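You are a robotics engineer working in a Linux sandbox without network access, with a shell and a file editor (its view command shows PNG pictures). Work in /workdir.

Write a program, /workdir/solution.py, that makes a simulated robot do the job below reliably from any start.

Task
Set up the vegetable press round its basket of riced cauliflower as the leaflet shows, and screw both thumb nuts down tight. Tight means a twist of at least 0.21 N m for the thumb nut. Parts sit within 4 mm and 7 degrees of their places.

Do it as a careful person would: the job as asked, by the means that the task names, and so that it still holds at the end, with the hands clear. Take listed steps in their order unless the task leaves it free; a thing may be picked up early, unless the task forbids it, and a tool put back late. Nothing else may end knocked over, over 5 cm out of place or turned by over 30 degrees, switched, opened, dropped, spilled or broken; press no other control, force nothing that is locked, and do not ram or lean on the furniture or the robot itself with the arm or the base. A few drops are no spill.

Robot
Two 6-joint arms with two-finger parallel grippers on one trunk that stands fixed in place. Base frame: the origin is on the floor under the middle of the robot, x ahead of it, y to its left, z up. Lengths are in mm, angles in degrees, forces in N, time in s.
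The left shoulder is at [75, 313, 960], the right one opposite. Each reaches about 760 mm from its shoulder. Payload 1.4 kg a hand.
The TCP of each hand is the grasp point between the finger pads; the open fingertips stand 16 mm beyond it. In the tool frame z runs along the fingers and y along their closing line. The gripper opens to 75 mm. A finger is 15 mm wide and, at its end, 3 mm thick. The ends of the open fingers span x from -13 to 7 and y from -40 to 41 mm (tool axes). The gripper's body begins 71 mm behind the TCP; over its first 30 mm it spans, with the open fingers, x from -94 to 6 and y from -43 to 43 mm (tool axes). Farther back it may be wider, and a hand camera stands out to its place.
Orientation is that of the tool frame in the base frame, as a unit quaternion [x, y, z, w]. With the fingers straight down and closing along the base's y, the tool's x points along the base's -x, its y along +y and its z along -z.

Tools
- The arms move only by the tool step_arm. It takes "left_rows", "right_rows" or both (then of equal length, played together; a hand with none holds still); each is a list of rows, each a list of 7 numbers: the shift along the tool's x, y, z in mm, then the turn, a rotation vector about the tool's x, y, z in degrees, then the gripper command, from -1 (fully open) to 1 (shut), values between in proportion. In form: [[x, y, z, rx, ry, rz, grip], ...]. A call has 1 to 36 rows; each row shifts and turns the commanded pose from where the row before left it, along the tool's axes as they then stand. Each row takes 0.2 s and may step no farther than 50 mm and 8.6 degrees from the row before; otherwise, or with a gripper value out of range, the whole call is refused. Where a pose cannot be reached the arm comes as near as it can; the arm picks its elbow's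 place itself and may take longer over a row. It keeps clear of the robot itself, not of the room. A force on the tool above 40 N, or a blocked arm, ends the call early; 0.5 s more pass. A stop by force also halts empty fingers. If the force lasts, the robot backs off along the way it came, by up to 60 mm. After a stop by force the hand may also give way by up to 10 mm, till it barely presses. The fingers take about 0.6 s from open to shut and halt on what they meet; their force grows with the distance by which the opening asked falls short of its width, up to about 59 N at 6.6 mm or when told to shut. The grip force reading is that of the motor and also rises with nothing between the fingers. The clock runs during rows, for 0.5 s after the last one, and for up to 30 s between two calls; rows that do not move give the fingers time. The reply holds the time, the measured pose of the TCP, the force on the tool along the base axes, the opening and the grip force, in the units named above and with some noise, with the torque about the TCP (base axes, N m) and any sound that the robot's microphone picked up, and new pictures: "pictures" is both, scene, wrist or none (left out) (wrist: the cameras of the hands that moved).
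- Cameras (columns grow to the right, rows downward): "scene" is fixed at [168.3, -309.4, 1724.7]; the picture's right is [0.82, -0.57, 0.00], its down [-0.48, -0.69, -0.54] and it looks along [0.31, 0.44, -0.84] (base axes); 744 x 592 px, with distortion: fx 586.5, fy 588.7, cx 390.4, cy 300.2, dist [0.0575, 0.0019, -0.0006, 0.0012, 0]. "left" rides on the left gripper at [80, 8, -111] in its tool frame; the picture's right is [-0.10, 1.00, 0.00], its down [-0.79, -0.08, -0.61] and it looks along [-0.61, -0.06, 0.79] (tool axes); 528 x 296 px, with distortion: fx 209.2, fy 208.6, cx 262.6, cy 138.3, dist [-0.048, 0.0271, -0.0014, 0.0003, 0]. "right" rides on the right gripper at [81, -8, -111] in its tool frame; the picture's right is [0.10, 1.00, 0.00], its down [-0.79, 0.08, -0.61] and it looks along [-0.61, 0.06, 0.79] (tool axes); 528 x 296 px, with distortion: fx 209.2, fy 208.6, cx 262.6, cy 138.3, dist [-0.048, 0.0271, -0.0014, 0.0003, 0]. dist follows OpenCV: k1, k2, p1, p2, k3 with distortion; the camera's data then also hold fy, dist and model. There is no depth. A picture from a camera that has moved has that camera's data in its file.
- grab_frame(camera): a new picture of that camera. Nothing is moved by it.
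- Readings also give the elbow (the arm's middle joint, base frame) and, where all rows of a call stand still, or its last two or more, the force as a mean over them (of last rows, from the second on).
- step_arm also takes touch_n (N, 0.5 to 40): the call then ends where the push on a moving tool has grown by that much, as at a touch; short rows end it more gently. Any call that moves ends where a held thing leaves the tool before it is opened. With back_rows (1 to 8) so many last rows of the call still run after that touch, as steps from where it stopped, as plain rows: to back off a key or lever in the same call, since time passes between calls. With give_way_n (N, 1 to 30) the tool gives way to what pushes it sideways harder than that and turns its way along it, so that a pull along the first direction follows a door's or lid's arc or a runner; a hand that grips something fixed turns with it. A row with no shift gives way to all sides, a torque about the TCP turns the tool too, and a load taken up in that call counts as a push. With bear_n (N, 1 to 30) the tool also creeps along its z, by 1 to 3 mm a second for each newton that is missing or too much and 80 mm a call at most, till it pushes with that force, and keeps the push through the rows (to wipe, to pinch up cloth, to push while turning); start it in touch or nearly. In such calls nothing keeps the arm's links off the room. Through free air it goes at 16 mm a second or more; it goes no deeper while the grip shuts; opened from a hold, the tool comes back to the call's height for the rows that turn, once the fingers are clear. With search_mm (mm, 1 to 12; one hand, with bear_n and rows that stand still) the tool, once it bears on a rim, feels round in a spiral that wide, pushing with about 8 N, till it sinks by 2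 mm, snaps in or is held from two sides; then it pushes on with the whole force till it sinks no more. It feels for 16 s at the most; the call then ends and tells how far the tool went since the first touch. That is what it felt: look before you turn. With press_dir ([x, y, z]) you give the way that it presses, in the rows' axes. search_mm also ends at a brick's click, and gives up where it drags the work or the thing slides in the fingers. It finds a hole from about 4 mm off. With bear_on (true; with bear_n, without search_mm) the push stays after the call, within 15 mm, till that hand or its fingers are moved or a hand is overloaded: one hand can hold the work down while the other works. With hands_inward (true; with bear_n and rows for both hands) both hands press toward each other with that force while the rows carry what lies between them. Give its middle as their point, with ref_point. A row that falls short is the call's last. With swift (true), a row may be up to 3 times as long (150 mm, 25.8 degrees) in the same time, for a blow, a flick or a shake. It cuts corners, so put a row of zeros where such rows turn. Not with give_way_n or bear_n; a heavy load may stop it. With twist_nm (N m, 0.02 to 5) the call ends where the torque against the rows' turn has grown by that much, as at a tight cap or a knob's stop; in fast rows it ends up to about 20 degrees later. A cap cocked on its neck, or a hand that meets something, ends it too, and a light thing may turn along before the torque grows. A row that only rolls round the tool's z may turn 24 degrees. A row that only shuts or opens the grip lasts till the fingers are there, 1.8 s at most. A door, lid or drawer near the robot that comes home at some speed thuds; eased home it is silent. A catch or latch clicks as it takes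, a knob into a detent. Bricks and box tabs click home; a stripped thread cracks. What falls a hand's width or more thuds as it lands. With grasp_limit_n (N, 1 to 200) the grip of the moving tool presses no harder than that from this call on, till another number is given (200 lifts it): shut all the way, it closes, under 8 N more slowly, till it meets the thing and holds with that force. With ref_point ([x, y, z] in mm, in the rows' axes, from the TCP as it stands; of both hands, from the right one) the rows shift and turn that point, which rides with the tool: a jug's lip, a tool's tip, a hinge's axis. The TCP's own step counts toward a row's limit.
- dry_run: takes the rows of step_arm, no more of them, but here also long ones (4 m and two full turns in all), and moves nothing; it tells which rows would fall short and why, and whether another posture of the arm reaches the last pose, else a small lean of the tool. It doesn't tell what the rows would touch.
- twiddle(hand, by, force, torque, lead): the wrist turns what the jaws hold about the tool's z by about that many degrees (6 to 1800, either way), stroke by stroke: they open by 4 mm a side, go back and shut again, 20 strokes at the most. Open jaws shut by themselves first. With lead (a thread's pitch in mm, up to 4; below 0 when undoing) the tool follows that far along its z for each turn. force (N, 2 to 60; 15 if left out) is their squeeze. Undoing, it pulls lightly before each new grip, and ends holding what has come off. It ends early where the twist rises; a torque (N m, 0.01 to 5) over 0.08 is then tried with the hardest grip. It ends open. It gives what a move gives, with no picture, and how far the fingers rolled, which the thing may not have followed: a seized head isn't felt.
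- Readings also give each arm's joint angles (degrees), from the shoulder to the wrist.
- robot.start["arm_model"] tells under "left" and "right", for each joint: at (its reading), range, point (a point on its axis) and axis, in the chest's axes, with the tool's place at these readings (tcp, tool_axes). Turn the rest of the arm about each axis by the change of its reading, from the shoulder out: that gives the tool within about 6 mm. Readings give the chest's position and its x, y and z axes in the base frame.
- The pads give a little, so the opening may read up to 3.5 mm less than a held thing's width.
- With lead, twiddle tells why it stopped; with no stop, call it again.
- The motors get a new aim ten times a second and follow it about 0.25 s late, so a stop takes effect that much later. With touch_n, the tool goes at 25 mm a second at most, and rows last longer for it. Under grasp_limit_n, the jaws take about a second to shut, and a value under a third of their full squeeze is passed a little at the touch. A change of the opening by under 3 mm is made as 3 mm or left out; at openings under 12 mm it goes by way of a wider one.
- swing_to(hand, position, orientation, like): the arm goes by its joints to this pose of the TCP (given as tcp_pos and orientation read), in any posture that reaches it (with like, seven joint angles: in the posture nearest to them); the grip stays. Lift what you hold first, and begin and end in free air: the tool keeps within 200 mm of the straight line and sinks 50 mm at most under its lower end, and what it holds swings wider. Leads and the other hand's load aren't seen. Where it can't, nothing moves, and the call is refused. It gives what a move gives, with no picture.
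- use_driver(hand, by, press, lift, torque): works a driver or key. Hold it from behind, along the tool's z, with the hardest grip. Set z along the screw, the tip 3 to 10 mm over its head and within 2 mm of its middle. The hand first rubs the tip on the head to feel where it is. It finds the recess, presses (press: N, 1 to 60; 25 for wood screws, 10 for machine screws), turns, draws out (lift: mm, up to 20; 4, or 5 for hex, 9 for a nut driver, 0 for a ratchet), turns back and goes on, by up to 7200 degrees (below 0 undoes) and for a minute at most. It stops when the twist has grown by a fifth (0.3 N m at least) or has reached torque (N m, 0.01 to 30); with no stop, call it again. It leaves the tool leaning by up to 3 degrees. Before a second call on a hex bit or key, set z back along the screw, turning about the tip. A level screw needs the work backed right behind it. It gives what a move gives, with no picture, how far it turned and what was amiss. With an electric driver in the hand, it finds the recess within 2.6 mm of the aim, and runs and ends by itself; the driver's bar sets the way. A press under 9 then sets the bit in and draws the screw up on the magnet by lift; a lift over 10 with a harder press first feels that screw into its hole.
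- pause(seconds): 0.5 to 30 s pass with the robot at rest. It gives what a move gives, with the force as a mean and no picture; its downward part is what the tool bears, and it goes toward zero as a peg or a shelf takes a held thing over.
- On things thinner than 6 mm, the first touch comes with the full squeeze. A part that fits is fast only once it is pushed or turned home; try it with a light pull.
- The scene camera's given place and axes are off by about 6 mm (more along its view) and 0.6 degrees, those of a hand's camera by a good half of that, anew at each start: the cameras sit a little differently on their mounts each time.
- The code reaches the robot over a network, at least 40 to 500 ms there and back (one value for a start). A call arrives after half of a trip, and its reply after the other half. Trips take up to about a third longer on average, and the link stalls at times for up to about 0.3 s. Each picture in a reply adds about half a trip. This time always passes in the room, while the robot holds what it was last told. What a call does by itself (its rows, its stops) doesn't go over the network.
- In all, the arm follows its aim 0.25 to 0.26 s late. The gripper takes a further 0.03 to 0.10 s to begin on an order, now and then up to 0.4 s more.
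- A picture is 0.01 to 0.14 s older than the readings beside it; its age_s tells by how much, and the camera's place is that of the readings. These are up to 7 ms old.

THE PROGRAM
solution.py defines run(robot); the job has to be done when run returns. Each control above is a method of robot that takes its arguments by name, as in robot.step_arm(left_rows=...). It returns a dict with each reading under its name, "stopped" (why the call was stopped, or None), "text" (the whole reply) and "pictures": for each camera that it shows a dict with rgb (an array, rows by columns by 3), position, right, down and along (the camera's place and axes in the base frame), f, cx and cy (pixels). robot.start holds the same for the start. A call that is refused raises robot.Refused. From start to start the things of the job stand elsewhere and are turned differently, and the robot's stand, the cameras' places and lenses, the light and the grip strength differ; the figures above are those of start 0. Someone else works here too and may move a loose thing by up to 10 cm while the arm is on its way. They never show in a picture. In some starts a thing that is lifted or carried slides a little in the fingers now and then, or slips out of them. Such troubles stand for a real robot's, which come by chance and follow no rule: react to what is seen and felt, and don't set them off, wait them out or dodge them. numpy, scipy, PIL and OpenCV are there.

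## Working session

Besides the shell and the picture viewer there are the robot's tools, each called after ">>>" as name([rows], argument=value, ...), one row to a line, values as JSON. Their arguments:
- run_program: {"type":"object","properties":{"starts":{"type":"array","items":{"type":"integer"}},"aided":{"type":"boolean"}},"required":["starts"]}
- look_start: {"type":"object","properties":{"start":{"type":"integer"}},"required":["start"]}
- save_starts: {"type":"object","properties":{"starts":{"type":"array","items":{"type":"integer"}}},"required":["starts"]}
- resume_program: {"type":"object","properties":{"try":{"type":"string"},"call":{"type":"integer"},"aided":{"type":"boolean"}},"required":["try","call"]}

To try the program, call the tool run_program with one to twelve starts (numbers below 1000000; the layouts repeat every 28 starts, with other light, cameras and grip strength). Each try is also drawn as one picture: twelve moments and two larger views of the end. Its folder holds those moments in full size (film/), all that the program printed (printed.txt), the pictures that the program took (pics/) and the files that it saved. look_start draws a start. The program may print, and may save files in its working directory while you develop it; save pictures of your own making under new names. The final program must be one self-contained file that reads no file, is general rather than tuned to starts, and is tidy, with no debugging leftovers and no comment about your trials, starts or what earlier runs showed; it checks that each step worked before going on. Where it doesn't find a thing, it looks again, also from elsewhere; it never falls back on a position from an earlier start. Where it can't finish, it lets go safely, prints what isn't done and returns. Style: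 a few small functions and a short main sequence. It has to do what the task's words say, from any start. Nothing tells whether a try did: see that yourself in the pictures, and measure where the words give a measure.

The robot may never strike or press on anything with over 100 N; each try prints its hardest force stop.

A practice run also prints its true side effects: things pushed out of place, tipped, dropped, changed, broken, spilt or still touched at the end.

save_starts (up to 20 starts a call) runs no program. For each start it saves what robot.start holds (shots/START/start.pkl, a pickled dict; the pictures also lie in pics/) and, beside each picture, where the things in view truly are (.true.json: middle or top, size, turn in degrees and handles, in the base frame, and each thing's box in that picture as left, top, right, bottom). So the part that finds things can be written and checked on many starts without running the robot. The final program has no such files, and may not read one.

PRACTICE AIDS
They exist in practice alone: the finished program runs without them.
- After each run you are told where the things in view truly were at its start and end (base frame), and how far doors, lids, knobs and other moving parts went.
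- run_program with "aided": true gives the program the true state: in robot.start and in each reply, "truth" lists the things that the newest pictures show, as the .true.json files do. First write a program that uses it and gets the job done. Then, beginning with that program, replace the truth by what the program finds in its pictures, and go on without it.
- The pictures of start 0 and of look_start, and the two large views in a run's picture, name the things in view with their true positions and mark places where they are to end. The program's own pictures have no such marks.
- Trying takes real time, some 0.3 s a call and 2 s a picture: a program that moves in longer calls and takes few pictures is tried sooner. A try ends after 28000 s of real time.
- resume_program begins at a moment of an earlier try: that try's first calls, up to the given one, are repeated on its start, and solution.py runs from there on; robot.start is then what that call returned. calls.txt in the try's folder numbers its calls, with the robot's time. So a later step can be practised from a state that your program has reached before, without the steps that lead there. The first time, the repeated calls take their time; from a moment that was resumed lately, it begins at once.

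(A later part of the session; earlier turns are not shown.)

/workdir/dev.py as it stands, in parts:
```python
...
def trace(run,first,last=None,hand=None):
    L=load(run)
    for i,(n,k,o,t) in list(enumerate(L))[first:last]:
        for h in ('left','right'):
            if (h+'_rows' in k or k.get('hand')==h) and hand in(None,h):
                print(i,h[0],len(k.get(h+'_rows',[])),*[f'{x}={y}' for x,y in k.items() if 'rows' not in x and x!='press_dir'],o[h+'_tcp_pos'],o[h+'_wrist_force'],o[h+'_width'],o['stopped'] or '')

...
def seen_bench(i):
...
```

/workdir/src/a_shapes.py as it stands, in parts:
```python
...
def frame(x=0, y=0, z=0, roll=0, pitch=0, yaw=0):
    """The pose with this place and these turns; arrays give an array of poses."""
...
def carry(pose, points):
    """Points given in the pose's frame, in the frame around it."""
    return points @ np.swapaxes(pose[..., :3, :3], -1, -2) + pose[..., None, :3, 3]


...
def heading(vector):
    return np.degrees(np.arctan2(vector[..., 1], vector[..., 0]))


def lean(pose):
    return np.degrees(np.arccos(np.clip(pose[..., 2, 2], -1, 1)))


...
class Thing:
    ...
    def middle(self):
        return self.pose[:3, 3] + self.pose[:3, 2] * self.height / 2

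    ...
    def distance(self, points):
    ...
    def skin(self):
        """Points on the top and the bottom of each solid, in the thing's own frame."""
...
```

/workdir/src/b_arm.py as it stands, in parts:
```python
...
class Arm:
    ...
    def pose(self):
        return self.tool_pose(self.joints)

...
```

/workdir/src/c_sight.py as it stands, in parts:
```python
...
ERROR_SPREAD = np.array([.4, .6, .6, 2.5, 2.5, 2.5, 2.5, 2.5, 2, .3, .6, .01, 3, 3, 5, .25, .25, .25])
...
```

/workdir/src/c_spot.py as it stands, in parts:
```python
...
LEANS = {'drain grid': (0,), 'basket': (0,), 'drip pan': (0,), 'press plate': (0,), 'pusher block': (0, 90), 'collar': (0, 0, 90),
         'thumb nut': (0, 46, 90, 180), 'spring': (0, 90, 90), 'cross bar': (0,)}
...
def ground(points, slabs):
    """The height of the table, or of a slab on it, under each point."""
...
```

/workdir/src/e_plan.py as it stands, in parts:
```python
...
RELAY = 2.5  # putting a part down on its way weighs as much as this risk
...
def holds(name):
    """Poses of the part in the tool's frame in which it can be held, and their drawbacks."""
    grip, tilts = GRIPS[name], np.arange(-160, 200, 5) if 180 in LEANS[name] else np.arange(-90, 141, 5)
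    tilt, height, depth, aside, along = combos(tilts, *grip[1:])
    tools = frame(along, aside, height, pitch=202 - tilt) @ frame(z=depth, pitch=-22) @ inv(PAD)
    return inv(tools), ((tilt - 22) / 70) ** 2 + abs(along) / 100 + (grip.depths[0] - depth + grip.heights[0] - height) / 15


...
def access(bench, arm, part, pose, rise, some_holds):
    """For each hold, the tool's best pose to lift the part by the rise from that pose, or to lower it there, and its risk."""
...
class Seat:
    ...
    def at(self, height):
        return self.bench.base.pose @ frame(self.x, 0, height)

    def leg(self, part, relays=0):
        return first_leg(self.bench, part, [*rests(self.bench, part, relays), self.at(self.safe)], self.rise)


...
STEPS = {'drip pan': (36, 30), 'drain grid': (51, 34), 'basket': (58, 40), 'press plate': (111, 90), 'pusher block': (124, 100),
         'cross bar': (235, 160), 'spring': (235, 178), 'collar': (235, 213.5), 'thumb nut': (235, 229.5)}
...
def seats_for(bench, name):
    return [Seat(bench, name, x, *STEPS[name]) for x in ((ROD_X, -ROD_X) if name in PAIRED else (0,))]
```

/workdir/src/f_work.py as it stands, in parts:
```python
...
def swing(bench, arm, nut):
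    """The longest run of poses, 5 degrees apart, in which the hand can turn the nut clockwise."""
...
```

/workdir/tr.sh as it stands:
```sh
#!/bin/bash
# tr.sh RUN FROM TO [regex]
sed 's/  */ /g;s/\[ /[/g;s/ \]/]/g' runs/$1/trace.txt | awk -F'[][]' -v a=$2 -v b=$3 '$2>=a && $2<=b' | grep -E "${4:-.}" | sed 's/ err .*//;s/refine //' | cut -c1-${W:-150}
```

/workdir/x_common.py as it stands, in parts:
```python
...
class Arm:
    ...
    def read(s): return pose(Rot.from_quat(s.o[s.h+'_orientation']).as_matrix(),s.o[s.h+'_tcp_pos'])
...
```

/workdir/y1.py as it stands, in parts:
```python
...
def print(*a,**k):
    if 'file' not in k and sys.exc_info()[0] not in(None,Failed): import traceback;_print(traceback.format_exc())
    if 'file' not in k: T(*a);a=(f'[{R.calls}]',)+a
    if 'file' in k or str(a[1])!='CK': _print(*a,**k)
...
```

>>> run_program(starts=[380,383,341,348,356,359,354,339])

```text
start 380: the program ran to its end; ended at 2124 s after 1088 calls; force stops 0; side effects: none; picture: runs/038_start380/film.png
truly, at the start (base frame, mm): press base middle [467.0, -149.0, 857.0], turned 152.0 degrees; drip pan middle [730.0, 68.0, 760.0], turned -128.0 degrees; drain grid middle [601.0, 170.0, 760.0], turned -128.0 degrees; press basket middle [344.0, -484.0, 785.0], turned 176.0 degrees; press plate middle [221.0, -346.0, 765.0], turned -128.0 degrees; pusher block middle [471.0, 109.0, 778.0], turned 16.0 degrees; cross bar middle [179.0, -536.0, 753.0], turned 133.0 degrees; spring middle [656.0, -50.0, 766.0], turned -44.0 degrees; spring collar middle [612.0, -67.0, 752.0], turned 143.0 degrees; spring middle [444.0, -324.0, 758.0], turned -101.0 degrees; spring collar middle [320.0, -303.0, 752.0], turned 67.0 degrees; thumb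 nut middle [560.0, 2.0, 758.0], turned -35.0 degrees; thumb nut middle [264.0, -221.0, 758.0], turned -111.0 degrees; parts board middle [269.0, -390.0, 751.0], turned -128.0 degrees
truly, at the end (base frame, mm): press base middle [467.0, -149.0, 857.0], turned 152.0 degrees; drip pan middle [466.0, -149.0, 782.0], turned 154.0 degrees; drain grid middle [467.0, -149.0, 785.0], turned -169.0 degrees; press basket middle [468.0, -149.0, 816.0], turned 143.0 degrees; press plate middle [468.0, -150.0, 846.0], turned -171.0 degrees; pusher block middle [468.0, -150.0, 869.0], turned 25.0 degrees; cross bar middle [466.0, -150.0, 908.0], turned 152.0 degrees; spring middle [551.0, -194.0, 935.0], turned -35.0 degrees; spring collar middle [383.0, -105.0, 957.0], turned 128.0 degrees; spring middle [383.0, -105.0, 934.0], turned -132.0 degrees; spring collar middle [551.0, -195.0, 957.0], turned 11.0 degrees; thumb nut middle [383.0, -104.0, 972.0], turned 68.0 degrees; thumb nut middle [551.0, -194.0, 972.0], turned 164.0 degrees; parts board middle [269.0, -390.0, 751.0], turned -128.0 degrees
[1087] done

start 383: the program ran to its end; ended at 1874 s after 1114 calls; force stops 0; side effects: none; picture: runs/038_start383/film.png
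truly, at the start (base frame, mm): press base middle [441.0, 68.0, 857.0], turned 4.0 degrees; drip pan middle [498.0, 437.0, 760.0], turned -87.0 degrees; drain grid middle [306.0, 436.0, 760.0], turned -26.0 degrees; press basket middle [601.0, -185.0, 785.0], turned 12.0 degrees; press plate middle [401.0, -215.0, 765.0], turned -84.0 degrees; pusher block middle [316.0, 278.0, 778.0], turned -87.0 degrees; cross bar middle [407.0, -348.0, 757.0], turned 168.0 degrees; spring middle [566.0, 223.0, 748.0], turned -167.0 degrees; spring collar middle [427.0, 237.0, 749.0], turned 177.0 degrees; spring middle [578.0, -71.0, 766.0], turned 27.0 degrees; spring collar middle [459.0, -113.0, 752.0], turned 10.0 degrees; thumb nut middle [379.0, 258.0, 758.0], turned -50.0 degrees; thumb nut middle [395.0, -75.0, 754.0], turned 88.0 degrees; parts board middle [466.0, -213.0, 751.0], turned -84.0 degrees; parts board middle [421.0, 378.0, 751.0], turned -87.0 degrees
truly, at the end (base frame, mm): press base middle [441.0, 68.0, 857.0], turned 4.0 degrees; drip pan middle [440.0, 69.0, 782.0], turned -38.0 degrees; drain grid middle [441.0, 69.0, 785.0], turned -139.0 degrees; press basket middle [441.0, 70.0, 816.0], turned 53.0 degrees; press plate middle [440.0, 71.0, 846.0], turned -82.0 degrees; pusher block middle [439.0, 71.0, 869.0], turned 110.0 degrees; cross bar middle [440.0, 69.0, 908.0], turned -176.0 degrees; spring middle [534.0, 75.0, 934.0], turned -62.0 degrees; spring collar middle [535.0, 75.0, 957.0], turned -159.0 degrees; spring middle [346.0, 62.0, 935.0], turned 50.0 degrees; spring collar middle [346.0, 62.0, 957.0], turned 8.0 degrees; thumb nut middle [346.0, 62.0, 972.0], turned -9.0 degrees; thumb nut middle [535.0, 75.0, 972.0], turned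 149.0 degrees; parts board middle [421.0, 378.0, 751.0], turned -87.0 degrees; parts board middle [466.0, -213.0, 751.0], turned -84.0 degrees
[1113] done

start 341: the program ran to its end; ended at 1914 s after 983 calls; force stops 0; side effects: none; picture: runs/038_start341/film.png
truly, at the start (base frame, mm): press base middle [362.0, -34.0, 857.0], turned -94.0 degrees; drip pan middle [447.0, 318.0, 760.0], turned -92.0 degrees; drain grid middle [251.0, 399.0, 760.0], turned -36.0 degrees; press basket middle [577.0, -296.0, 777.0], turned 143.0 degrees; press plate middle [274.0, -315.0, 765.0], turned -92.0 degrees; pusher block middle [416.0, 188.0, 778.0], turned -26.0 degrees; cross bar middle [293.0, -445.0, 757.0], turned 9.0 degrees; spring middle [478.0, 208.0, 766.0], turned 79.0 degrees; spring collar middle [432.0, 120.0, 749.0], turned 68.0 degrees; spring middle [428.0, -234.0, 766.0], turned 44.0 degrees; spring collar middle [277.0, -199.0, 752.0], turned 122.0 degrees; thumb nut middle [330.0, 168.0, 758.0], turned -92.0 degrees; thumb nut middle [213.0, -158.0, 756.0], turned -176.0 degrees; parts board middle [364.0, 267.0, 751.0], turned -92.0 degrees; parts board middle [339.0, -323.0, 751.0], turned -92.0 degrees; press leaflet middle [645.0, 305.0, 873.0], turned -93.0 degrees
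truly, at the end (base frame, mm): press base middle [362.0, -34.0, 857.0], turned -94.0 degrees; drip pan middle [362.0, -33.0, 782.0], turned 135.0 degrees; drain grid middle [361.0, -33.0, 785.0], turned -76.0 degrees; press basket middle [362.0, -33.0, 816.0], turned 176.0 degrees; press plate middle [362.0, -33.0, 846.0], turned -18.0 degrees; pusher block middle [362.0, -32.0, 869.0], turned 55.0 degrees; cross bar middle [363.0, -33.0, 908.0], turned 86.0 degrees; spring middle [368.0, 61.0, 935.0], turned 103.0 degrees; spring collar middle [356.0, -128.0, 957.0], turned 122.0 degrees; spring middle [355.0, -128.0, 934.0], turned 25.0 degrees; spring collar middle [368.0, 62.0, 957.0], turned 44.0 degrees; thumb nut middle [356.0, -129.0, 972.0], turned 96.0 degrees; thumb nut middle [368.0, 61.0, 972.0], turned 95.0 degrees; parts board middle [339.0, -323.0, 751.0], turned -93.0 degrees; parts board middle [364.0, 267.0, 751.0], turned -92.0 degrees; press leaflet middle [645.0, 305.0, 873.0], turned -93.0 degrees
[982] done

start 348: the program ran to its end; ended at 1738 s after 1007 calls; force stops 0; side effects: none; picture: runs/038_start348/film.png
truly, at the start (base frame, mm): press base middle [339.0, -4.0, 857.0], turned 173.0 degrees; drip pan middle [429.0, 366.0, 760.0], turned -90.0 degrees; drain grid middle [225.0, 453.0, 759.0], turned 65.0 degrees; press basket middle [613.0, -231.0, 777.0], turned 119.0 degrees; press plate middle [289.0, -280.0, 765.0], turned -89.0 degrees; pusher block middle [239.0, 217.0, 778.0], turned -90.0 degrees; cross bar middle [311.0, -449.0, 755.0], turned -30.0 degrees; spring middle [522.0, 233.0, 758.0], turned 25.0 degrees; spring collar middle [413.0, 202.0, 752.0], turned -110.0 degrees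; spring middle [463.0, -314.0, 766.0], turned -93.0 degrees; spring collar middle [408.0, -136.0, 748.0], turned 115.0 degrees; thumb nut middle [319.0, 211.0, 758.0], turned -90.0 degrees; thumb nut middle [246.0, -167.0, 758.0], turned 102.0 degrees; parts board middle [349.0, 311.0, 751.0], turned -90.0 degrees; parts board middle [354.0, -284.0, 751.0], turned -89.0 degrees; press leaflet middle [650.0, 271.0, 873.0], turned -89.0 degrees
truly, at the end (base frame, mm): press base middle [339.0, -4.0, 857.0], turned 173.0 degrees; drip pan middle [339.0, -5.0, 782.0], turned -97.0 degrees; drain grid middle [339.0, -4.0, 785.0], turned 33.0 degrees; press basket middle [339.0, -4.0, 816.0], turned 61.0 degrees; press plate middle [340.0, -5.0, 846.0], turned -84.0 degrees; pusher block middle [340.0, -6.0, 869.0], turned 21.0 degrees; cross bar middle [339.0, -5.0, 908.0], turned -7.0 degrees; spring middle [433.0, -16.0, 935.0], turned -10.0 degrees; spring collar middle [246.0, 7.0, 957.0], turned -77.0 degrees; spring middle [246.0, 7.0, 934.0], turned -80.0 degrees; spring collar middle [434.0, -16.0, 957.0], turned 62.0 degrees; thumb nut middle [245.0, 7.0, 972.0], turned 7.0 degrees; thumb nut middle [433.0, -15.0, 972.0], turned 29.0 degrees; parts board middle [349.0, 311.0, 751.0], turned -90.0 degrees; parts board middle [354.0, -284.0, 751.0], turned -89.0 degrees
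[1006] done

start 356: the program ran to its end; ended at 1654 s after 1002 calls; force stops 0; side effects: none; picture: runs/038_start356/film.png
truly, at the start (base frame, mm): press base middle [350.0, 100.0, 857.0], turned -153.0 degrees; drip pan middle [441.0, 448.0, 760.0], turned -90.0 degrees; drain grid middle [276.0, 448.0, 760.0], turned -90.0 degrees; press basket middle [625.0, -139.0, 777.0], turned -177.0 degrees; press plate middle [295.0, -192.0, 765.0], turned -90.0 degrees; pusher block middle [241.0, 334.0, 778.0], turned -39.0 degrees; cross bar middle [359.0, -297.0, 757.0], turned 0.0 degrees; spring middle [447.0, 304.0, 766.0], turned -125.0 degrees; spring collar middle [406.0, 293.0, 752.0], turned -90.0 degrees; spring middle [545.0, -60.0, 748.0], turned -168.0 degrees; spring collar middle [316.0, -53.0, 749.0], turned 96.0 degrees; thumb nut middle [244.0, 270.0, 758.0], turned 177.0 degrees; thumb nut middle [242.0, -92.0, 758.0], turned 103.0 degrees; parts board middle [360.0, -197.0, 751.0], turned -90.0 degrees; parts board middle [361.0, 393.0, 751.0], turned -90.0 degrees
truly, at the end (base frame, mm): press base middle [350.0, 100.0, 857.0], turned -153.0 degrees; drip pan middle [349.0, 101.0, 782.0], turned -23.0 degrees; drain grid middle [349.0, 102.0, 785.0], turned -163.0 degrees; press basket middle [350.0, 102.0, 816.0], turned -109.0 degrees; press plate middle [350.0, 101.0, 846.0], turned -83.0 degrees; pusher block middle [350.0, 100.0, 869.0], turned -178.0 degrees; cross bar middle [350.0, 100.0, 908.0], turned 27.0 degrees; spring middle [434.0, 142.0, 935.0], turned -113.0 degrees; spring collar middle [266.0, 58.0, 957.0], turned 120.0 degrees; spring middle [266.0, 58.0, 934.0], turned 122.0 degrees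; spring collar middle [435.0, 142.0, 957.0], turned 64.0 degrees; thumb nut middle [435.0, 143.0, 972.0], turned -113.0 degrees; thumb nut middle [265.0, 57.0, 972.0], turned -150.0 degrees; parts board middle [361.0, 393.0, 751.0], turned -90.0 degrees; parts board middle [360.0, -197.0, 751.0], turned -90.0 degrees
[451] Trying again: the collar has slipped out of the fingers.
[1001] done

start 359: the program ran to its end; ended at 1866 s after 1155 calls; force stops 0; side effects: none; picture: runs/038_start359/film.png
truly, at the start (base frame, mm): press base middle [466.0, 148.0, 857.0], turned -176.0 degrees; drip pan middle [585.0, 457.0, 760.0], turned -94.0 degrees; drain grid middle [374.0, 452.0, 760.0], turned -107.0 degrees; press basket middle [551.0, -182.0, 785.0], turned -94.0 degrees; press plate middle [401.0, -173.0, 765.0], turned -94.0 degrees; pusher block middle [356.0, 323.0, 778.0], turned 69.0 degrees; cross bar middle [473.0, -295.0, 757.0], turned 170.0 degrees; spring middle [597.0, 329.0, 766.0], turned -166.0 degrees; spring collar middle [541.0, 305.0, 752.0], turned -94.0 degrees; spring middle [670.0, -241.0, 758.0], turned -31.0 degrees; spring collar middle [517.0, -84.0, 752.0], turned -94.0 degrees; thumb nut middle [453.0, 303.0, 758.0], turned 108.0 degrees; thumb nut middle [348.0, -17.0, 756.0], turned -3.0 degrees; parts board middle [465.0, -182.0, 751.0], turned -94.0 degrees; parts board middle [502.0, 407.0, 751.0], turned -94.0 degrees
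truly, at the end (base frame, mm): press base middle [466.0, 148.0, 857.0], turned -176.0 degrees; drip pan middle [466.0, 148.0, 782.0], turned 174.0 degrees; drain grid middle [467.0, 148.0, 785.0], turned -42.0 degrees; press basket middle [468.0, 149.0, 816.0], turned -91.0 degrees; press plate middle [467.0, 148.0, 846.0], turned 16.0 degrees; pusher block middle [467.0, 147.0, 869.0], turned 57.0 degrees; cross bar middle [467.0, 147.0, 908.0], turned -176.0 degrees; spring middle [562.0, 154.0, 935.0], turned -121.0 degrees; spring collar middle [372.0, 140.0, 957.0], turned -54.0 degrees; spring middle [372.0, 141.0, 934.0], turned -24.0 degrees; spring collar middle [562.0, 155.0, 957.0], turned -71.0 degrees; thumb nut middle [371.0, 141.0, 972.0], turned 177.0 degrees; thumb nut middle [561.0, 154.0, 972.0], turned -62.0 degrees; parts board middle [465.0, -182.0, 751.0], turned -94.0 degrees; parts board middle [502.0, 407.0, 751.0], turned -94.0 degrees
[1154] done

start 354: the program ran to its end; ended at 1752 s after 1101 calls; force stops 0; side effects: none; picture: runs/038_start354/film.png
truly, at the start (base frame, mm): press base middle [457.0, 143.0, 857.0], turned -89.0 degrees; drip pan middle [508.0, 493.0, 760.0], turned -89.0 degrees; drain grid middle [323.0, 529.0, 760.0], turned 22.0 degrees; press basket middle [643.0, -66.0, 777.0], turned 39.0 degrees; press plate middle [370.0, -148.0, 765.0], turned -89.0 degrees; pusher block middle [325.0, 407.0, 778.0], turned 130.0 degrees; cross bar middle [596.0, -321.0, 749.0], turned 30.0 degrees; spring middle [561.0, 276.0, 748.0], turned -88.0 degrees; spring collar middle [489.0, 294.0, 749.0], turned 159.0 degrees; spring middle [565.0, -162.0, 766.0], turned -105.0 degrees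; spring collar middle [459.0, -27.0, 752.0], turned 149.0 degrees; thumb nut middle [406.0, 282.0, 756.0], turned 1.0 degrees; thumb nut middle [409.0, -25.0, 758.0], turned -177.0 degrees; parts board middle [429.0, 437.0, 751.0], turned -89.0 degrees; parts board middle [435.0, -153.0, 751.0], turned -89.0 degrees
truly, at the end (base frame, mm): press base middle [457.0, 143.0, 857.0], turned -89.0 degrees; drip pan middle [457.0, 144.0, 782.0], turned 47.0 degrees; drain grid middle [457.0, 143.0, 785.0], turned -98.0 degrees; press basket middle [458.0, 142.0, 816.0], turned 51.0 degrees; press plate middle [458.0, 142.0, 846.0], turned -26.0 degrees; pusher block middle [458.0, 142.0, 869.0], turned 25.0 degrees; cross bar middle [457.0, 142.0, 908.0], turned 90.0 degrees; spring middle [456.0, 239.0, 935.0], turned -51.0 degrees; spring collar middle [457.0, 238.0, 957.0], turned -164.0 degrees; spring middle [458.0, 48.0, 934.0], turned -65.0 degrees; spring collar middle [458.0, 48.0, 957.0], turned 98.0 degrees; thumb nut middle [456.0, 238.0, 972.0], turned -44.0 degrees; thumb nut middle [457.0, 48.0, 972.0], turned -74.0 degrees; parts board middle [429.0, 437.0, 751.0], turned -89.0 degrees; parts board middle [434.0, -153.0, 751.0], turned -89.0 degrees
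[1100] done

start 339: the program ran to its end; ended at 1740 s after 1143 calls; force stops 0; side effects: none; picture: runs/038_start339/film.png
truly, at the start (base frame, mm): press base middle [438.0, 98.0, 857.0], turned 154.0 degrees; drip pan middle [530.0, 450.0, 760.0], turned -93.0 degrees; drain grid middle [357.0, 532.0, 760.0], turned -63.0 degrees; press basket middle [638.0, -182.0, 777.0], turned -145.0 degrees; press plate middle [353.0, -182.0, 765.0], turned -93.0 degrees; pusher block middle [316.0, 395.0, 778.0], turned 91.0 degrees; cross bar middle [432.0, -315.0, 757.0], turned -89.0 degrees; spring middle [546.0, 271.0, 766.0], turned 24.0 degrees; spring collar middle [487.0, 297.0, 752.0], turned -93.0 degrees; spring middle [602.0, -70.0, 758.0], turned -103.0 degrees; spring collar middle [305.0, -58.0, 752.0], turned 142.0 degrees; thumb nut middle [442.0, 238.0, 756.0], turned -126.0 degrees; thumb nut middle [352.0, -69.0, 758.0], turned -176.0 degrees; parts board middle [418.0, -190.0, 751.0], turned -93.0 degrees; parts board middle [447.0, 399.0, 751.0], turned -93.0 degrees
truly, at the end (base frame, mm): press base middle [438.0, 98.0, 857.0], turned 154.0 degrees; drip pan middle [437.0, 98.0, 782.0], turned -71.0 degrees; drain grid middle [437.0, 99.0, 785.0], turned -129.0 degrees; press basket middle [438.0, 100.0, 816.0], turned -126.0 degrees; press plate middle [439.0, 98.0, 846.0], turned -119.0 degrees; pusher block middle [439.0, 98.0, 869.0], turned -100.0 degrees; cross bar middle [439.0, 97.0, 908.0], turned -26.0 degrees; spring middle [524.0, 57.0, 935.0], turned 44.0 degrees; spring collar middle [524.0, 56.0, 957.0], turned -93.0 degrees; spring middle [354.0, 140.0, 934.0], turned -88.0 degrees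; spring collar middle [354.0, 140.0, 957.0], turned -102.0 degrees; thumb nut middle [523.0, 56.0, 972.0], turned 20.0 degrees; thumb nut middle [353.0, 140.0, 972.0], turned 3.0 degrees; parts board middle [418.0, -190.0, 751.0], turned -93.0 degrees; parts board middle [447.0, 399.0, 751.0], turned -93.0 degrees
[1142] done
```

```bash
cd /workdir; rm -rf src_038; cp -r src src_038; ls runs/038_start383 runs/038_start383/film | head -40; ls runs/038_start383/pics | tail -4; grep -h '!' runs/03[78]*/trace.txt | cut -c1-200 | head; W=200 ./tr.sh 038_start383 900 1200 stroke | tail -12
```

```text
runs/038_start383:
calls.txt
ck
film
film.png
log.pkl
pics
printed.txt
solution.py
trace.txt

runs/038_start383/film:
00_0s.png
01_58s.png
02_95s.png
03_188s.png
04_296s.png
05_462s.png
06_635s.png
07_869s.png
08_1074s.png
09_1321s.png
10_1544s.png
11_1874s.png
915_left.json
915_left.png
917_left.json
917_left.png
[522]    ! ['heard: thud']
[451]    ! ['stopped in row 4 (left hand): the held thing left the tool; the commanded pose is now the measured one']
[906] stroke left 40 105 False -0.01 0.05 0.06 0.08 0.06 0.05 0.07 0.10 0.04 0.08 0.07 0.05 0.05 0.07 0.05 0.06 0.04 0.08 0.09 0.08 0.05
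[930] stroke left 40 105 False 0.00 0.02 0.04 0.04 0.08 0.07 0.13 0.07 0.09 0.09 0.12 0.06 0.11 0.03 0.09 0.08 0.06 0.09 0.08 0.06 0.10
[954] stroke left 40 105 False 0.07 0.06 0.05 0.07 0.09 0.08 0.10 0.06 0.09 0.07 0.10 0.11 0.07 0.13 0.07 0.06 0.03 0.04 0.11 0.06 0.02
[978] stroke left 40 105 False -0.02 0.07 0.04 0.07 0.09 0.05 0.11 0.07 0.08 0.04 0.13 0.09 0.09 0.04 0.11 0.12 0.09 0.10 0.15 0.16 0.09
[1002] stroke left 40 105 False -0.05 0.07 0.08 0.12 0.11 0.09 0.14 0.15 0.17 0.13 0.13 0.12 0.16 0.13 0.14 0.22 0.07 0.08 0.10 0.12 0.15
[1016] stroke left 40 35 True 0.10 0.18 0.15 0.18 0.14 0.16 0.76
[1059] stroke left 20 165 False -0.05 0.17 0.07 0.10 0.10 0.14 0.08 0.09 0.10 0.11 0.10 0.11 0.09 0.16 0.06 0.08 0.08 0.17 0.10 0.14 0.11 0.06 0.14 0.10 0.12 0.08 0.10 0.08 0.13 0.10 0.16 0.08 0.16
[1094] stroke left 20 165 False -0.02 0.14 0.11 0.14 0.11 0.12 0.07 0.09 0.07 0.14 0.17 0.11 0.13 0.13 0.17 0.12 0.14 0.20 0.12 0.19 0.19 0.14 0.11 0.19 0.17 0.13 0.10 0.11 0.18 0.09 0.12 0.23 0.13
[1107] stroke left 20 55 True -0.06 0.20 0.18 0.16 0.23 0.22 0.16 0.14 0.14 0.21 0.54
```

View /workdir/runs/038_start383/film.png

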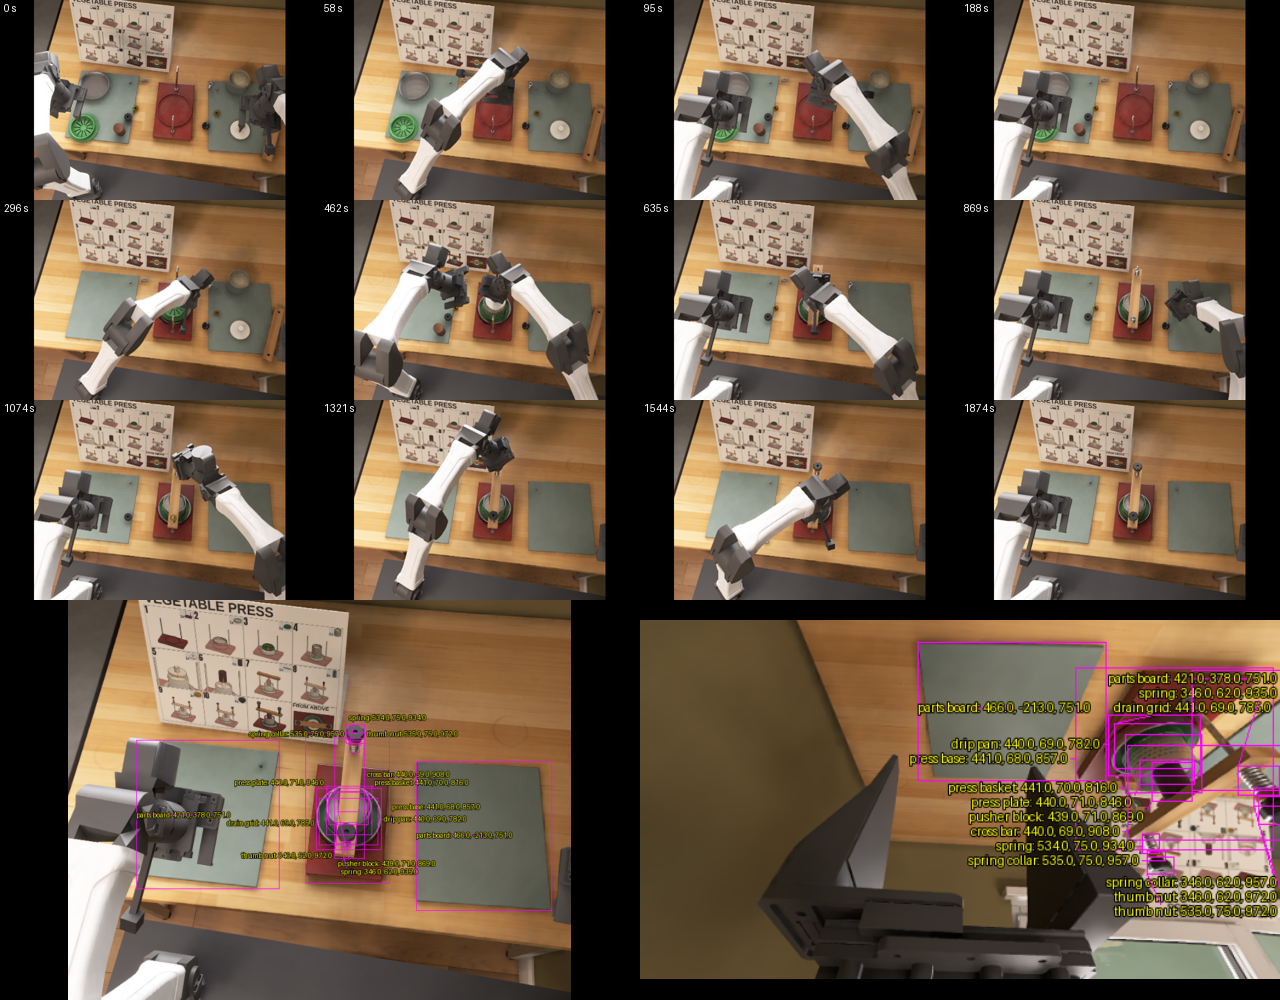

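```bash
cd /workdir; cat > n12.py <<'E'
import glob,re,numpy as np
T={350:[(-1,-1),(0,0),(1,0),(0,-1),(-1,-1)],353:[(0,-1),(-1,-2),(0,-2),(0,-1),(-1,-1)],343:[(-1,-1),(0,0),(1,1),(1,0),(1,0)],349:[(-1,0),(0,1),(0,1),(1,1),(1,2)],336:[(1,0),(2,-1),(3,-1),(1,-2),(1,-1)],358:[(0,0),(2,1),(2,2),(1,1),(1,1)],380:[(-1,0),(0,0),(1,0),(1,-1),(1,-1)],383:[(-1,1),(0,1),(0,2),(-1,3),(-2,3)],341:[(0,1),(-1,1),(0,1),(0,1),(0,2)],348:[(0,-1),(0,0),(0,0),(1,-1),(1,-2)],356:[(-1,1),(-1,2),(0,2),(0,1),(0,0)],359:[(0,0),(1,0),(2,1),(1,0),(1,-1)],354:[(0,1),(0,0),(1,-1),(1,-1),(1,-1)],339:[(-1,0),(-1,1),(0,2),(1,0),(1,0)]}
E=[];S=[]
for n,t in T.items():
    f=glob.glob(f'runs/03[78]_start{n}/trace.txt')[0];s=open(f).read().split('== ')[1:6];o=f'{n}'
    for part,tr in zip(s,t):
        d=np.array(re.findall(r'sits_at .*? d \[(.*?)\]',part)[-1].split(),float);l=np.array(re.findall(r'lower set_in .*? calls \[(.*?)\]',part)[-1].split(),float)
        o+=f' | {tr[0]:2},{tr[1]:2} s{d[0]:4.1f},{d[1]:4.1f} t{l[0]:4.1f},{l[1]:4.1f}';E.append(d[:2]-tr);S.append(np.r_[tr,d[:2],l[:2],d[2]])
    print(o)
print(np.reshape(E,(-1,5,2)).std(0).round(1).tolist(),np.reshape(E,(-1,5,2)).mean(0).round(1).tolist())
S=np.reshape(S,(-1,5,7));print(S.mean(0).round(1));print(S.std(0).round(1))
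print(sorted(re.findall(r'True .* (\S+ \S+)\n',''.join(open(f).read() for f in glob.glob('runs/03[6-8]*/trace.txt'))),key=lambda x:x[-4:]))
E
python3 n12.py
```

```text
350 | -1,-1 s 0.2,-0.6 t 0.3,-0.2 |  0, 0 s-0.8, 0.3 t-0.2,-0.2 |  1, 0 s 0.1, 3.2 t 0.8, 1.2 |  0,-1 s-0.9, 0.1 t-0.8, 0.0 | -1,-1 s-0.1,-0.6 t 0.6,-0.3
353 |  0,-1 s 0.6, 0.6 t 0.5,-0.1 | -1,-2 s 1.8,-0.3 t 1.0,-0.7 |  0,-2 s 0.3, 1.6 t-0.0, 0.9 |  0,-1 s-0.6,-0.7 t 0.0, 0.0 | -1,-1 s-1.3,-0.5 t-1.1,-0.5
343 | -1,-1 s-0.6, 0.9 t 0.0, 0.0 |  0, 0 s 1.1, 0.8 t 0.5,-0.0 |  1, 1 s-0.1, 1.6 t 0.7, 0.4 |  1, 0 s 0.6, 0.6 t 0.6,-0.1 |  1, 0 s 0.7, 1.1 t-0.1,-0.2
349 | -1, 0 s-1.3, 0.7 t 0.0, 0.0 |  0, 1 s-0.5,-0.3 t 0.0, 0.0 |  0, 1 s 0.1, 1.4 t 0.7, 1.2 |  1, 1 s 0.5, 0.4 t 1.3, 0.6 |  1, 2 s 0.5, 0.6 t 0.5,-0.2
336 |  1, 0 s 0.7,-0.0 t 0.0, 0.0 |  2,-1 s 2.7,-0.3 t 0.3,-0.1 |  3,-1 s 3.2, 0.0 t 1.7,-0.3 |  1,-2 s 1.5,-0.8 t 0.0, 0.1 |  1,-1 s 0.8,-0.7 t 0.2, 0.3
358 |  0, 0 s 1.2, 0.2 t 0.2, 0.4 |  2, 1 s 1.1, 0.6 t 0.8,-0.2 |  2, 2 s 1.6, 0.1 t 0.1, 1.4 |  1, 1 s 2.4, 0.2 t 0.4,-0.2 |  1, 1 s-0.4, 1.3 t-0.3, 0.4
380 | -1, 0 s 0.7,-0.1 t-0.0,-0.1 |  0, 0 s 1.0,-1.4 t-0.3, 0.1 |  1, 0 s 0.3, 1.2 t 0.9, 0.6 |  1,-1 s-0.5, 0.3 t 0.1, 0.0 |  1,-1 s 0.5, 0.0 t 0.6, 0.2
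383 | -1, 1 s-0.6, 1.0 t 0.0, 0.0 |  0, 1 s-0.6,-0.3 t-0.1, 0.2 |  0, 2 s 1.7, 1.4 t 1.2, 1.4 | -1, 3 s 0.0,-0.1 t-0.4,-0.5 | -2, 3 s-1.5, 1.8 t-0.2, 0.1
341 |  0, 1 s-1.1, 0.5 t 0.0, 0.0 | -1, 1 s-0.5, 0.6 t-1.1, 0.5 |  0, 1 s 0.5, 0.5 t 0.1, 0.2 |  0, 1 s 0.3,-0.9 t-0.0,-0.0 |  0, 2 s 1.7, 0.8 t-0.1, 0.6
348 |  0,-1 s-0.5, 0.6 t 0.0, 0.0 |  0, 0 s 1.2,-1.3 t 0.7,-0.6 |  0, 0 s-0.4, 1.4 t 0.4, 0.6 |  1,-1 s-0.2, 0.3 t-0.4,-0.4 |  1,-2 s 0.4,-0.8 t-0.2,-0.3
356 | -1, 1 s-0.9, 0.7 t 0.0, 0.0 | -1, 2 s-1.6, 0.2 t-0.3,-0.1 |  0, 2 s 1.8, 3.0 t 0.2, 1.1 |  0, 1 s 0.2, 0.8 t-0.2,-0.0 |  0, 0 s-1.3, 1.3 t-0.3, 0.1
359 |  0, 0 s 0.7, 0.2 t 0.0, 0.0 |  1, 0 s-0.5,-0.2 t-0.2, 0.2 |  2, 1 s 0.8, 1.2 t 0.2, 0.9 |  1, 0 s 1.7, 1.4 t 1.8, 1.6 |  1,-1 s-0.0,-1.2 t 0.2,-0.1
354 |  0, 1 s-0.4, 0.9 t 0.0, 0.0 |  0, 0 s 1.6, 1.3 t 0.4,-0.5 |  1,-1 s-0.1,-0.4 t 0.3, 0.4 |  1,-1 s 0.8,-0.6 t 0.5,-0.2 |  1,-1 s-0.3,-0.7 t-0.5,-0.5
339 | -1, 0 s 0.7, 0.9 t 0.0, 0.0 | -1, 1 s-0.2,-0.5 t 0.1, 0.1 |  0, 2 s-0.9, 2.8 t 0.8, 0.8 |  1, 0 s 0.1, 1.9 t 0.8, 0.9 |  1, 0 s 1.1, 0.5 t 0.4,-0.2
[[0.8, 0.7], [1.1, 1.1], [0.9, 1.4], [0.8, 1.4], [0.9, 0.9]] [[0.4, 0.5], [0.3, -0.3], [-0.2, 0.8], [-0.2, 0.2], [-0.3, 0.2]]
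[[-0.4  0.  -0.   0.5  0.1 -0.   0. ]
 [ 0.1  0.3  0.4 -0.1  0.1 -0.1 -0.3]
 [ 0.8  0.6  0.6  1.4  0.6  0.8  0.5]
 [ 0.6  0.   0.4  0.2  0.3  0.1 -1.5]
 [ 0.4  0.   0.1  0.2 -0.  -0.  -1.2]]
[[0.6 0.8 0.8 0.4 0.1 0.1 0.3]
 [1.  1.  1.2 0.7 0.5 0.3 0.4]
 [0.9 1.2 1.  1.1 0.5 0.5 0.4]
 [0.6 1.3 0.9 0.8 0.7 0.5 0.5]
 [1.  1.4 0.9 0.9 0.5 0.3 0.4]]
['0.14 0.44', '0.11 0.46', '0.19 0.48', '0.17 0.48', '0.16 0.50', '0.22 0.51', '0.12 0.53', '0.14 0.53', '0.21 0.54', '0.20 0.55', '0.14 0.55', '0.08 0.57', '0.13 0.57', '0.00 0.59', '0.20 0.59', '0.18 0.60', '0.16 0.63', '0.10 0.67', '0.19 0.70', '0.30 0.73', '0.15 0.73', '0.16 0.73', '0.24 0.76', '0.09 0.76', '0.16 0.76', '0.43 0.77', '0.19 0.79', '0.42 0.82', '0.27 0.82', '0.17 0.83', '0.15 0.88', '0.16 0.91', '0.17 0.92', '0.15 0.99', '0.11 1.06', '0.15 1.14', '0.18 1.16', '0.17 1.18']
```

```bash
cd /workdir; for r in $(ls runs | grep -E '^03[2-8]_'); do grep -H -E 'Trying|Not done|! ' runs/$r/trace.txt 2>/dev/null | sed 's/runs.//;s/.trace.txt//;s/Trying again: //;s/  */ /g' | grep -v 'not to be found\|neither hand\|held thing left' | cut -c1-90 | head -5; done
```

```text
032_start231:[298] the cross bar is no longer where it was.
032_start231:[567] the fingers do not get round the collar.
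032_start231:[581] the fingers do not get round the collar.
032_start231:[596] the fingers do not get round the collar.
032_start231:[609] the fingers do not get round the collar.
032_start237:[282] the cross bar is no longer where it was.
032_start243:[626] ! ['heard: thud']
032_start243:[784] ! ['heard: thud']
032_start246:[289] the cross bar has slipped out of the fingers.
032_start246:[428] the fingers do not get round the spring.
032_start246:[445] the fingers do not get round the spring.
032_start246:[459] the fingers do not get round the spring.
032_start246:[472] the fingers do not get round the spring.
033_start241:[186] the fingers have not got hold of the basket.
033_start241:[420] the spring does not sit in the fingers as it should.
033_start241:[856] the collar is no longer where it was.
033_start241:[1135] ! ['heard: thud']
033_start241:[2123] Not done: the collar does not get into its place.
033_start244:[282] the cross bar is no longer where it was.
033_start249:[277] the cross bar is no longer where it was.
033_start249:[591] the thumb nut does not sit in the fingers as it should.
033_start249:[732] no free way for the left arm.
033_start249:[732] no free way for the left arm.
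033_start249:[732] no free way for the left arm.
033_start251:[73] no free way for the right arm.
033_start251:[73] no free way for the right arm.
033_start251:[73] no free way for the right arm.
033_start251:[73] no free way for the right arm.
033_start251:[73] no free way for the right arm.
033_start274:[411] no free way for the left arm.
033_start274:[432] the spring is no longer where it was.
033_start274:[440] the spring is no longer where it was.
033_start274:[468] the spring does not sit in the fingers as it should.
034_start283:[341] the cross bar is no longer where it was.
034_start290:[274] the cross bar has slipped out of the fingers.
034_start290:[346] the left hand finds no place to look from.
034_start290:[370] the left hand finds no place to look from.
034_start290:[401] the left hand finds no place to look from.
034_start290:[429] the left hand finds no place to look from.
034_start294:[507] the pusher block does not go in.
034_start294:[970] the right hand finds no place to look from.
035_start297:[507] the spring is no longer where it was.
035_start297:[790] ! ['heard: thud']
035_start318:[514] the collar has slipped out of the fingers.
036_start296:[306] the cross bar is no longer where it was.
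036_start296:[314] the cross bar is no longer where it was.
036_start307:[381] the cross bar is no longer where it was.
036_start319:[309] the fingers do not get round the cross bar.
036_start322:[186] the basket has slipped out of the fingers.
036_start322:[210] the basket has slipped out of the fingers.
036_start322:[1057] the thumb nut has slipped out of the fingers.
036_start325:[468] the spring is no longer where it was.
036_start325:[811] ! ['heard: thud']
037_start350:[546] the collar is no longer where it was.
037_start350:[630] the thumb nut is no longer where it was.
037_start353:[522] ! ['heard: thud']
037_start355:[393] the spring is no longer where it was.
037_start355:[401] the spring is no longer where it was.
037_start355:[409] the spring is no longer where it was.
037_start355:[417] the spring is no longer where it was.
037_start355:[425] the spring is no longer where it was.
037_start358:[429] the fingers do not get round the spring.
037_start358:[445] the fingers do not get round the spring.
038_start356:[451] the collar has slipped out of the fingers.
```

```bash
cd /workdir; cat > n13.py <<'E'
"""planner on made-up layouts"""
from dev import *
for seed_ in range(int(sys.argv[1]),int(sys.argv[2]),2):
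    rng=np.random.default_rng(seed_);i=seed_%28;b=seen_bench(i)
    for a in b.arms: a.errors=np.r_[rng.normal(0,ERROR_SPREAD[:6]*.7),np.zeros(12)]
    W=frame(*rng.normal(0,[15,40]))
    for t in b.things+b.furniture[1:]: t.pose=W@t.pose
    b.base.pose=b.base.pose@frame(yaw=rng.uniform(0,180));P,b.loose=b.loose,[]
    for p in P:
        m=p.middle
        for _ in range(3000):
            d=rng.uniform(-100,100,2)
            p.pose=frame(*(m[:2]+d*rng.choice([.4,1])),pitch=rng.choice([x for x in LEANS[p.name] if x<100 and(x==0 or p.name!='pusher block')]),yaw=rng.uniform(0,360));q=carry(p.pose,p.skin());F=ground(q,b.boards)
            p.pose=frame(z=(F-q[:,2]).max())@p.pose;q=carry(p.pose,p.skin())
            if norm(d)<100 and (np.ptp(F)==0 or p.radius>100) and min(t.distance(q).min() for t in [b.base]+b.loose+b.furniture)>4 and all(norm((p.middle-t.middle)[:2])>t.radius for t in b.loose if t.radius<100) and carry(inv(b.boards[0].pose),q)[:,0].min()>-200: break
        b.loose.append(p)
    s=f'{seed_:2d} {b.base.pose[:2,3].round()} {heading(b.base.pose[:,0]):.0f}';t0=time.time()
    for n in STEPS:
        S=seats_for(b,n);P=[t for t in b.loose if t.name==n]
        if len(S)>1: S=min(S,S[::-1],key=lambda o:sum(min(q.leg(p).risk,2*RELAY) for p,q in zip(P,o)))
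        for part,seat in zip(P,S):
            g=seat.leg(part)
            for bearable,relays in (RELAY+.5,14),(5*RELAY,50):
                if g.risk>bearable: g=seat.leg(part,relays)
            if g.risk>6.5:
                H=holds(n)[0];s+=f" {n}{round(lean(part.pose))}@{part.middle[:2].round()}:{g.risk:.1f}(pick {min(access(b,a,part,part.pose,30,H)[1].min() for a in b.arms):.1f} seat {min(access(b,a,part,seat.at(seat.safe),seat.rise,H)[1].min() for a in b.arms):.1f})"
            b.loose.remove(part);part.pose=seat.at(seat.bottom);b.fitted.append(part)
    print(s,'swing',[max(len(swing(b,a,t)) for a in b.arms)*5 for t in b.fitted[-2:]],flush=True)
E
python3 n13.py 0 56 > /tmp/s0.txt 2>&1 & timeout 570 python3 n13.py 1 56 > /tmp/s1.txt 2>&1; cat /tmp/s[01].txt | sort -n
```

```text
 0 [388. 253.] 133 spring90@[669. 454.]:inf(pick inf seat 0.2) thumb nut90@[471. 390.]:6.7(pick 0.3 seat 0.2) swing [245, 150]
 1 [367. 133.] 71 thumb nut90@[213. -81.]:9.8(pick 2.9 seat 0.2) swing [150, 150]
 2 [456.   1.] -12 swing [145, 65]
 3 [434.  74.] 107 swing [155, 135]
 4 [444.  96.] -162 spring0@[753. -66.]:inf(pick inf seat 0.2) swing [110, 155]
 5 [345.  28.] 68 swing [160, 225]
 6 [386. 125.] -72 thumb nut90@[376. -52.]:7.0(pick 0.3 seat 0.2) swing [140, 185]
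 7 [411. 146.] 118 swing [160, 130]
 8 [417. 163.] 161 spring90@[ 733. -107.]:inf(pick inf seat 0.2) swing [190, 125]
 9 [389. 213.] -177 swing [145, 245]
10 [326. 185.] 136 swing [195, 155]
11 [448.  76.] -54 cross bar0@[ 521. -415.]:inf(pick 0.8 seat 0.2) swing [115, 155]
12 [308.   6.] 69 cross bar0@[ 275. -500.]:11.3(pick 6.1 seat 0.2) swing [245, 175]
13 [418.  80.] 159 swing [175, 105]
14 [468. 281.] 79 cross bar0@[ 462. -223.]:inf(pick 1.4 seat inf) swing [130, 135]
15 [310. 184.] 69 swing [185, 180]
16 [ 474. -107.] 91 swing [130, 140]
17 [477. 188.] -15 swing [155, 75]
18 [455. 132.] 82 swing [145, 130]
19 [440.  44.] 132 cross bar0@[ 393. -453.]:7.1(pick 0.8 seat 0.2) spring90@[580. -81.]:inf(pick inf seat 0.2) swing [155, 120]
20 [350.  54.] 36 swing [150, 165]
21 [416.  49.] 169 swing [95, 220]
22 [415. 186.] -48 thumb nut90@[208. 353.]:8.3(pick 0.7 seat 0.2) swing [130, 180]
23 [450. 208.] 58 swing [130, 145]
24 [445. 134.] 17 spring90@[693. 256.]:inf(pick inf seat 0.2) swing [115, 160]
25 [434.  45.] -67 swing [145, 140]
26 [431. 114.] 45 swing [145, 155]
27 [371.  50.] -31 swing [165, 120]
28 [433. 215.] 175 swing [125, 185]
29 [353.  50.] 130 swing [140, 200]
30 [468.  37.] -1 spring0@[682. 245.]:inf(pick inf seat 0.2) swing [55, 145]
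31 [430. 127.] 50 swing [140, 150]
32 [459.  88.] 94 swing [150, 135]
33 [375. -94.] -91 swing [175, 145]
35 [441. 183.] 35 swing [140, 175]
37 [406. 113.] 134 swing [230, 130]
```

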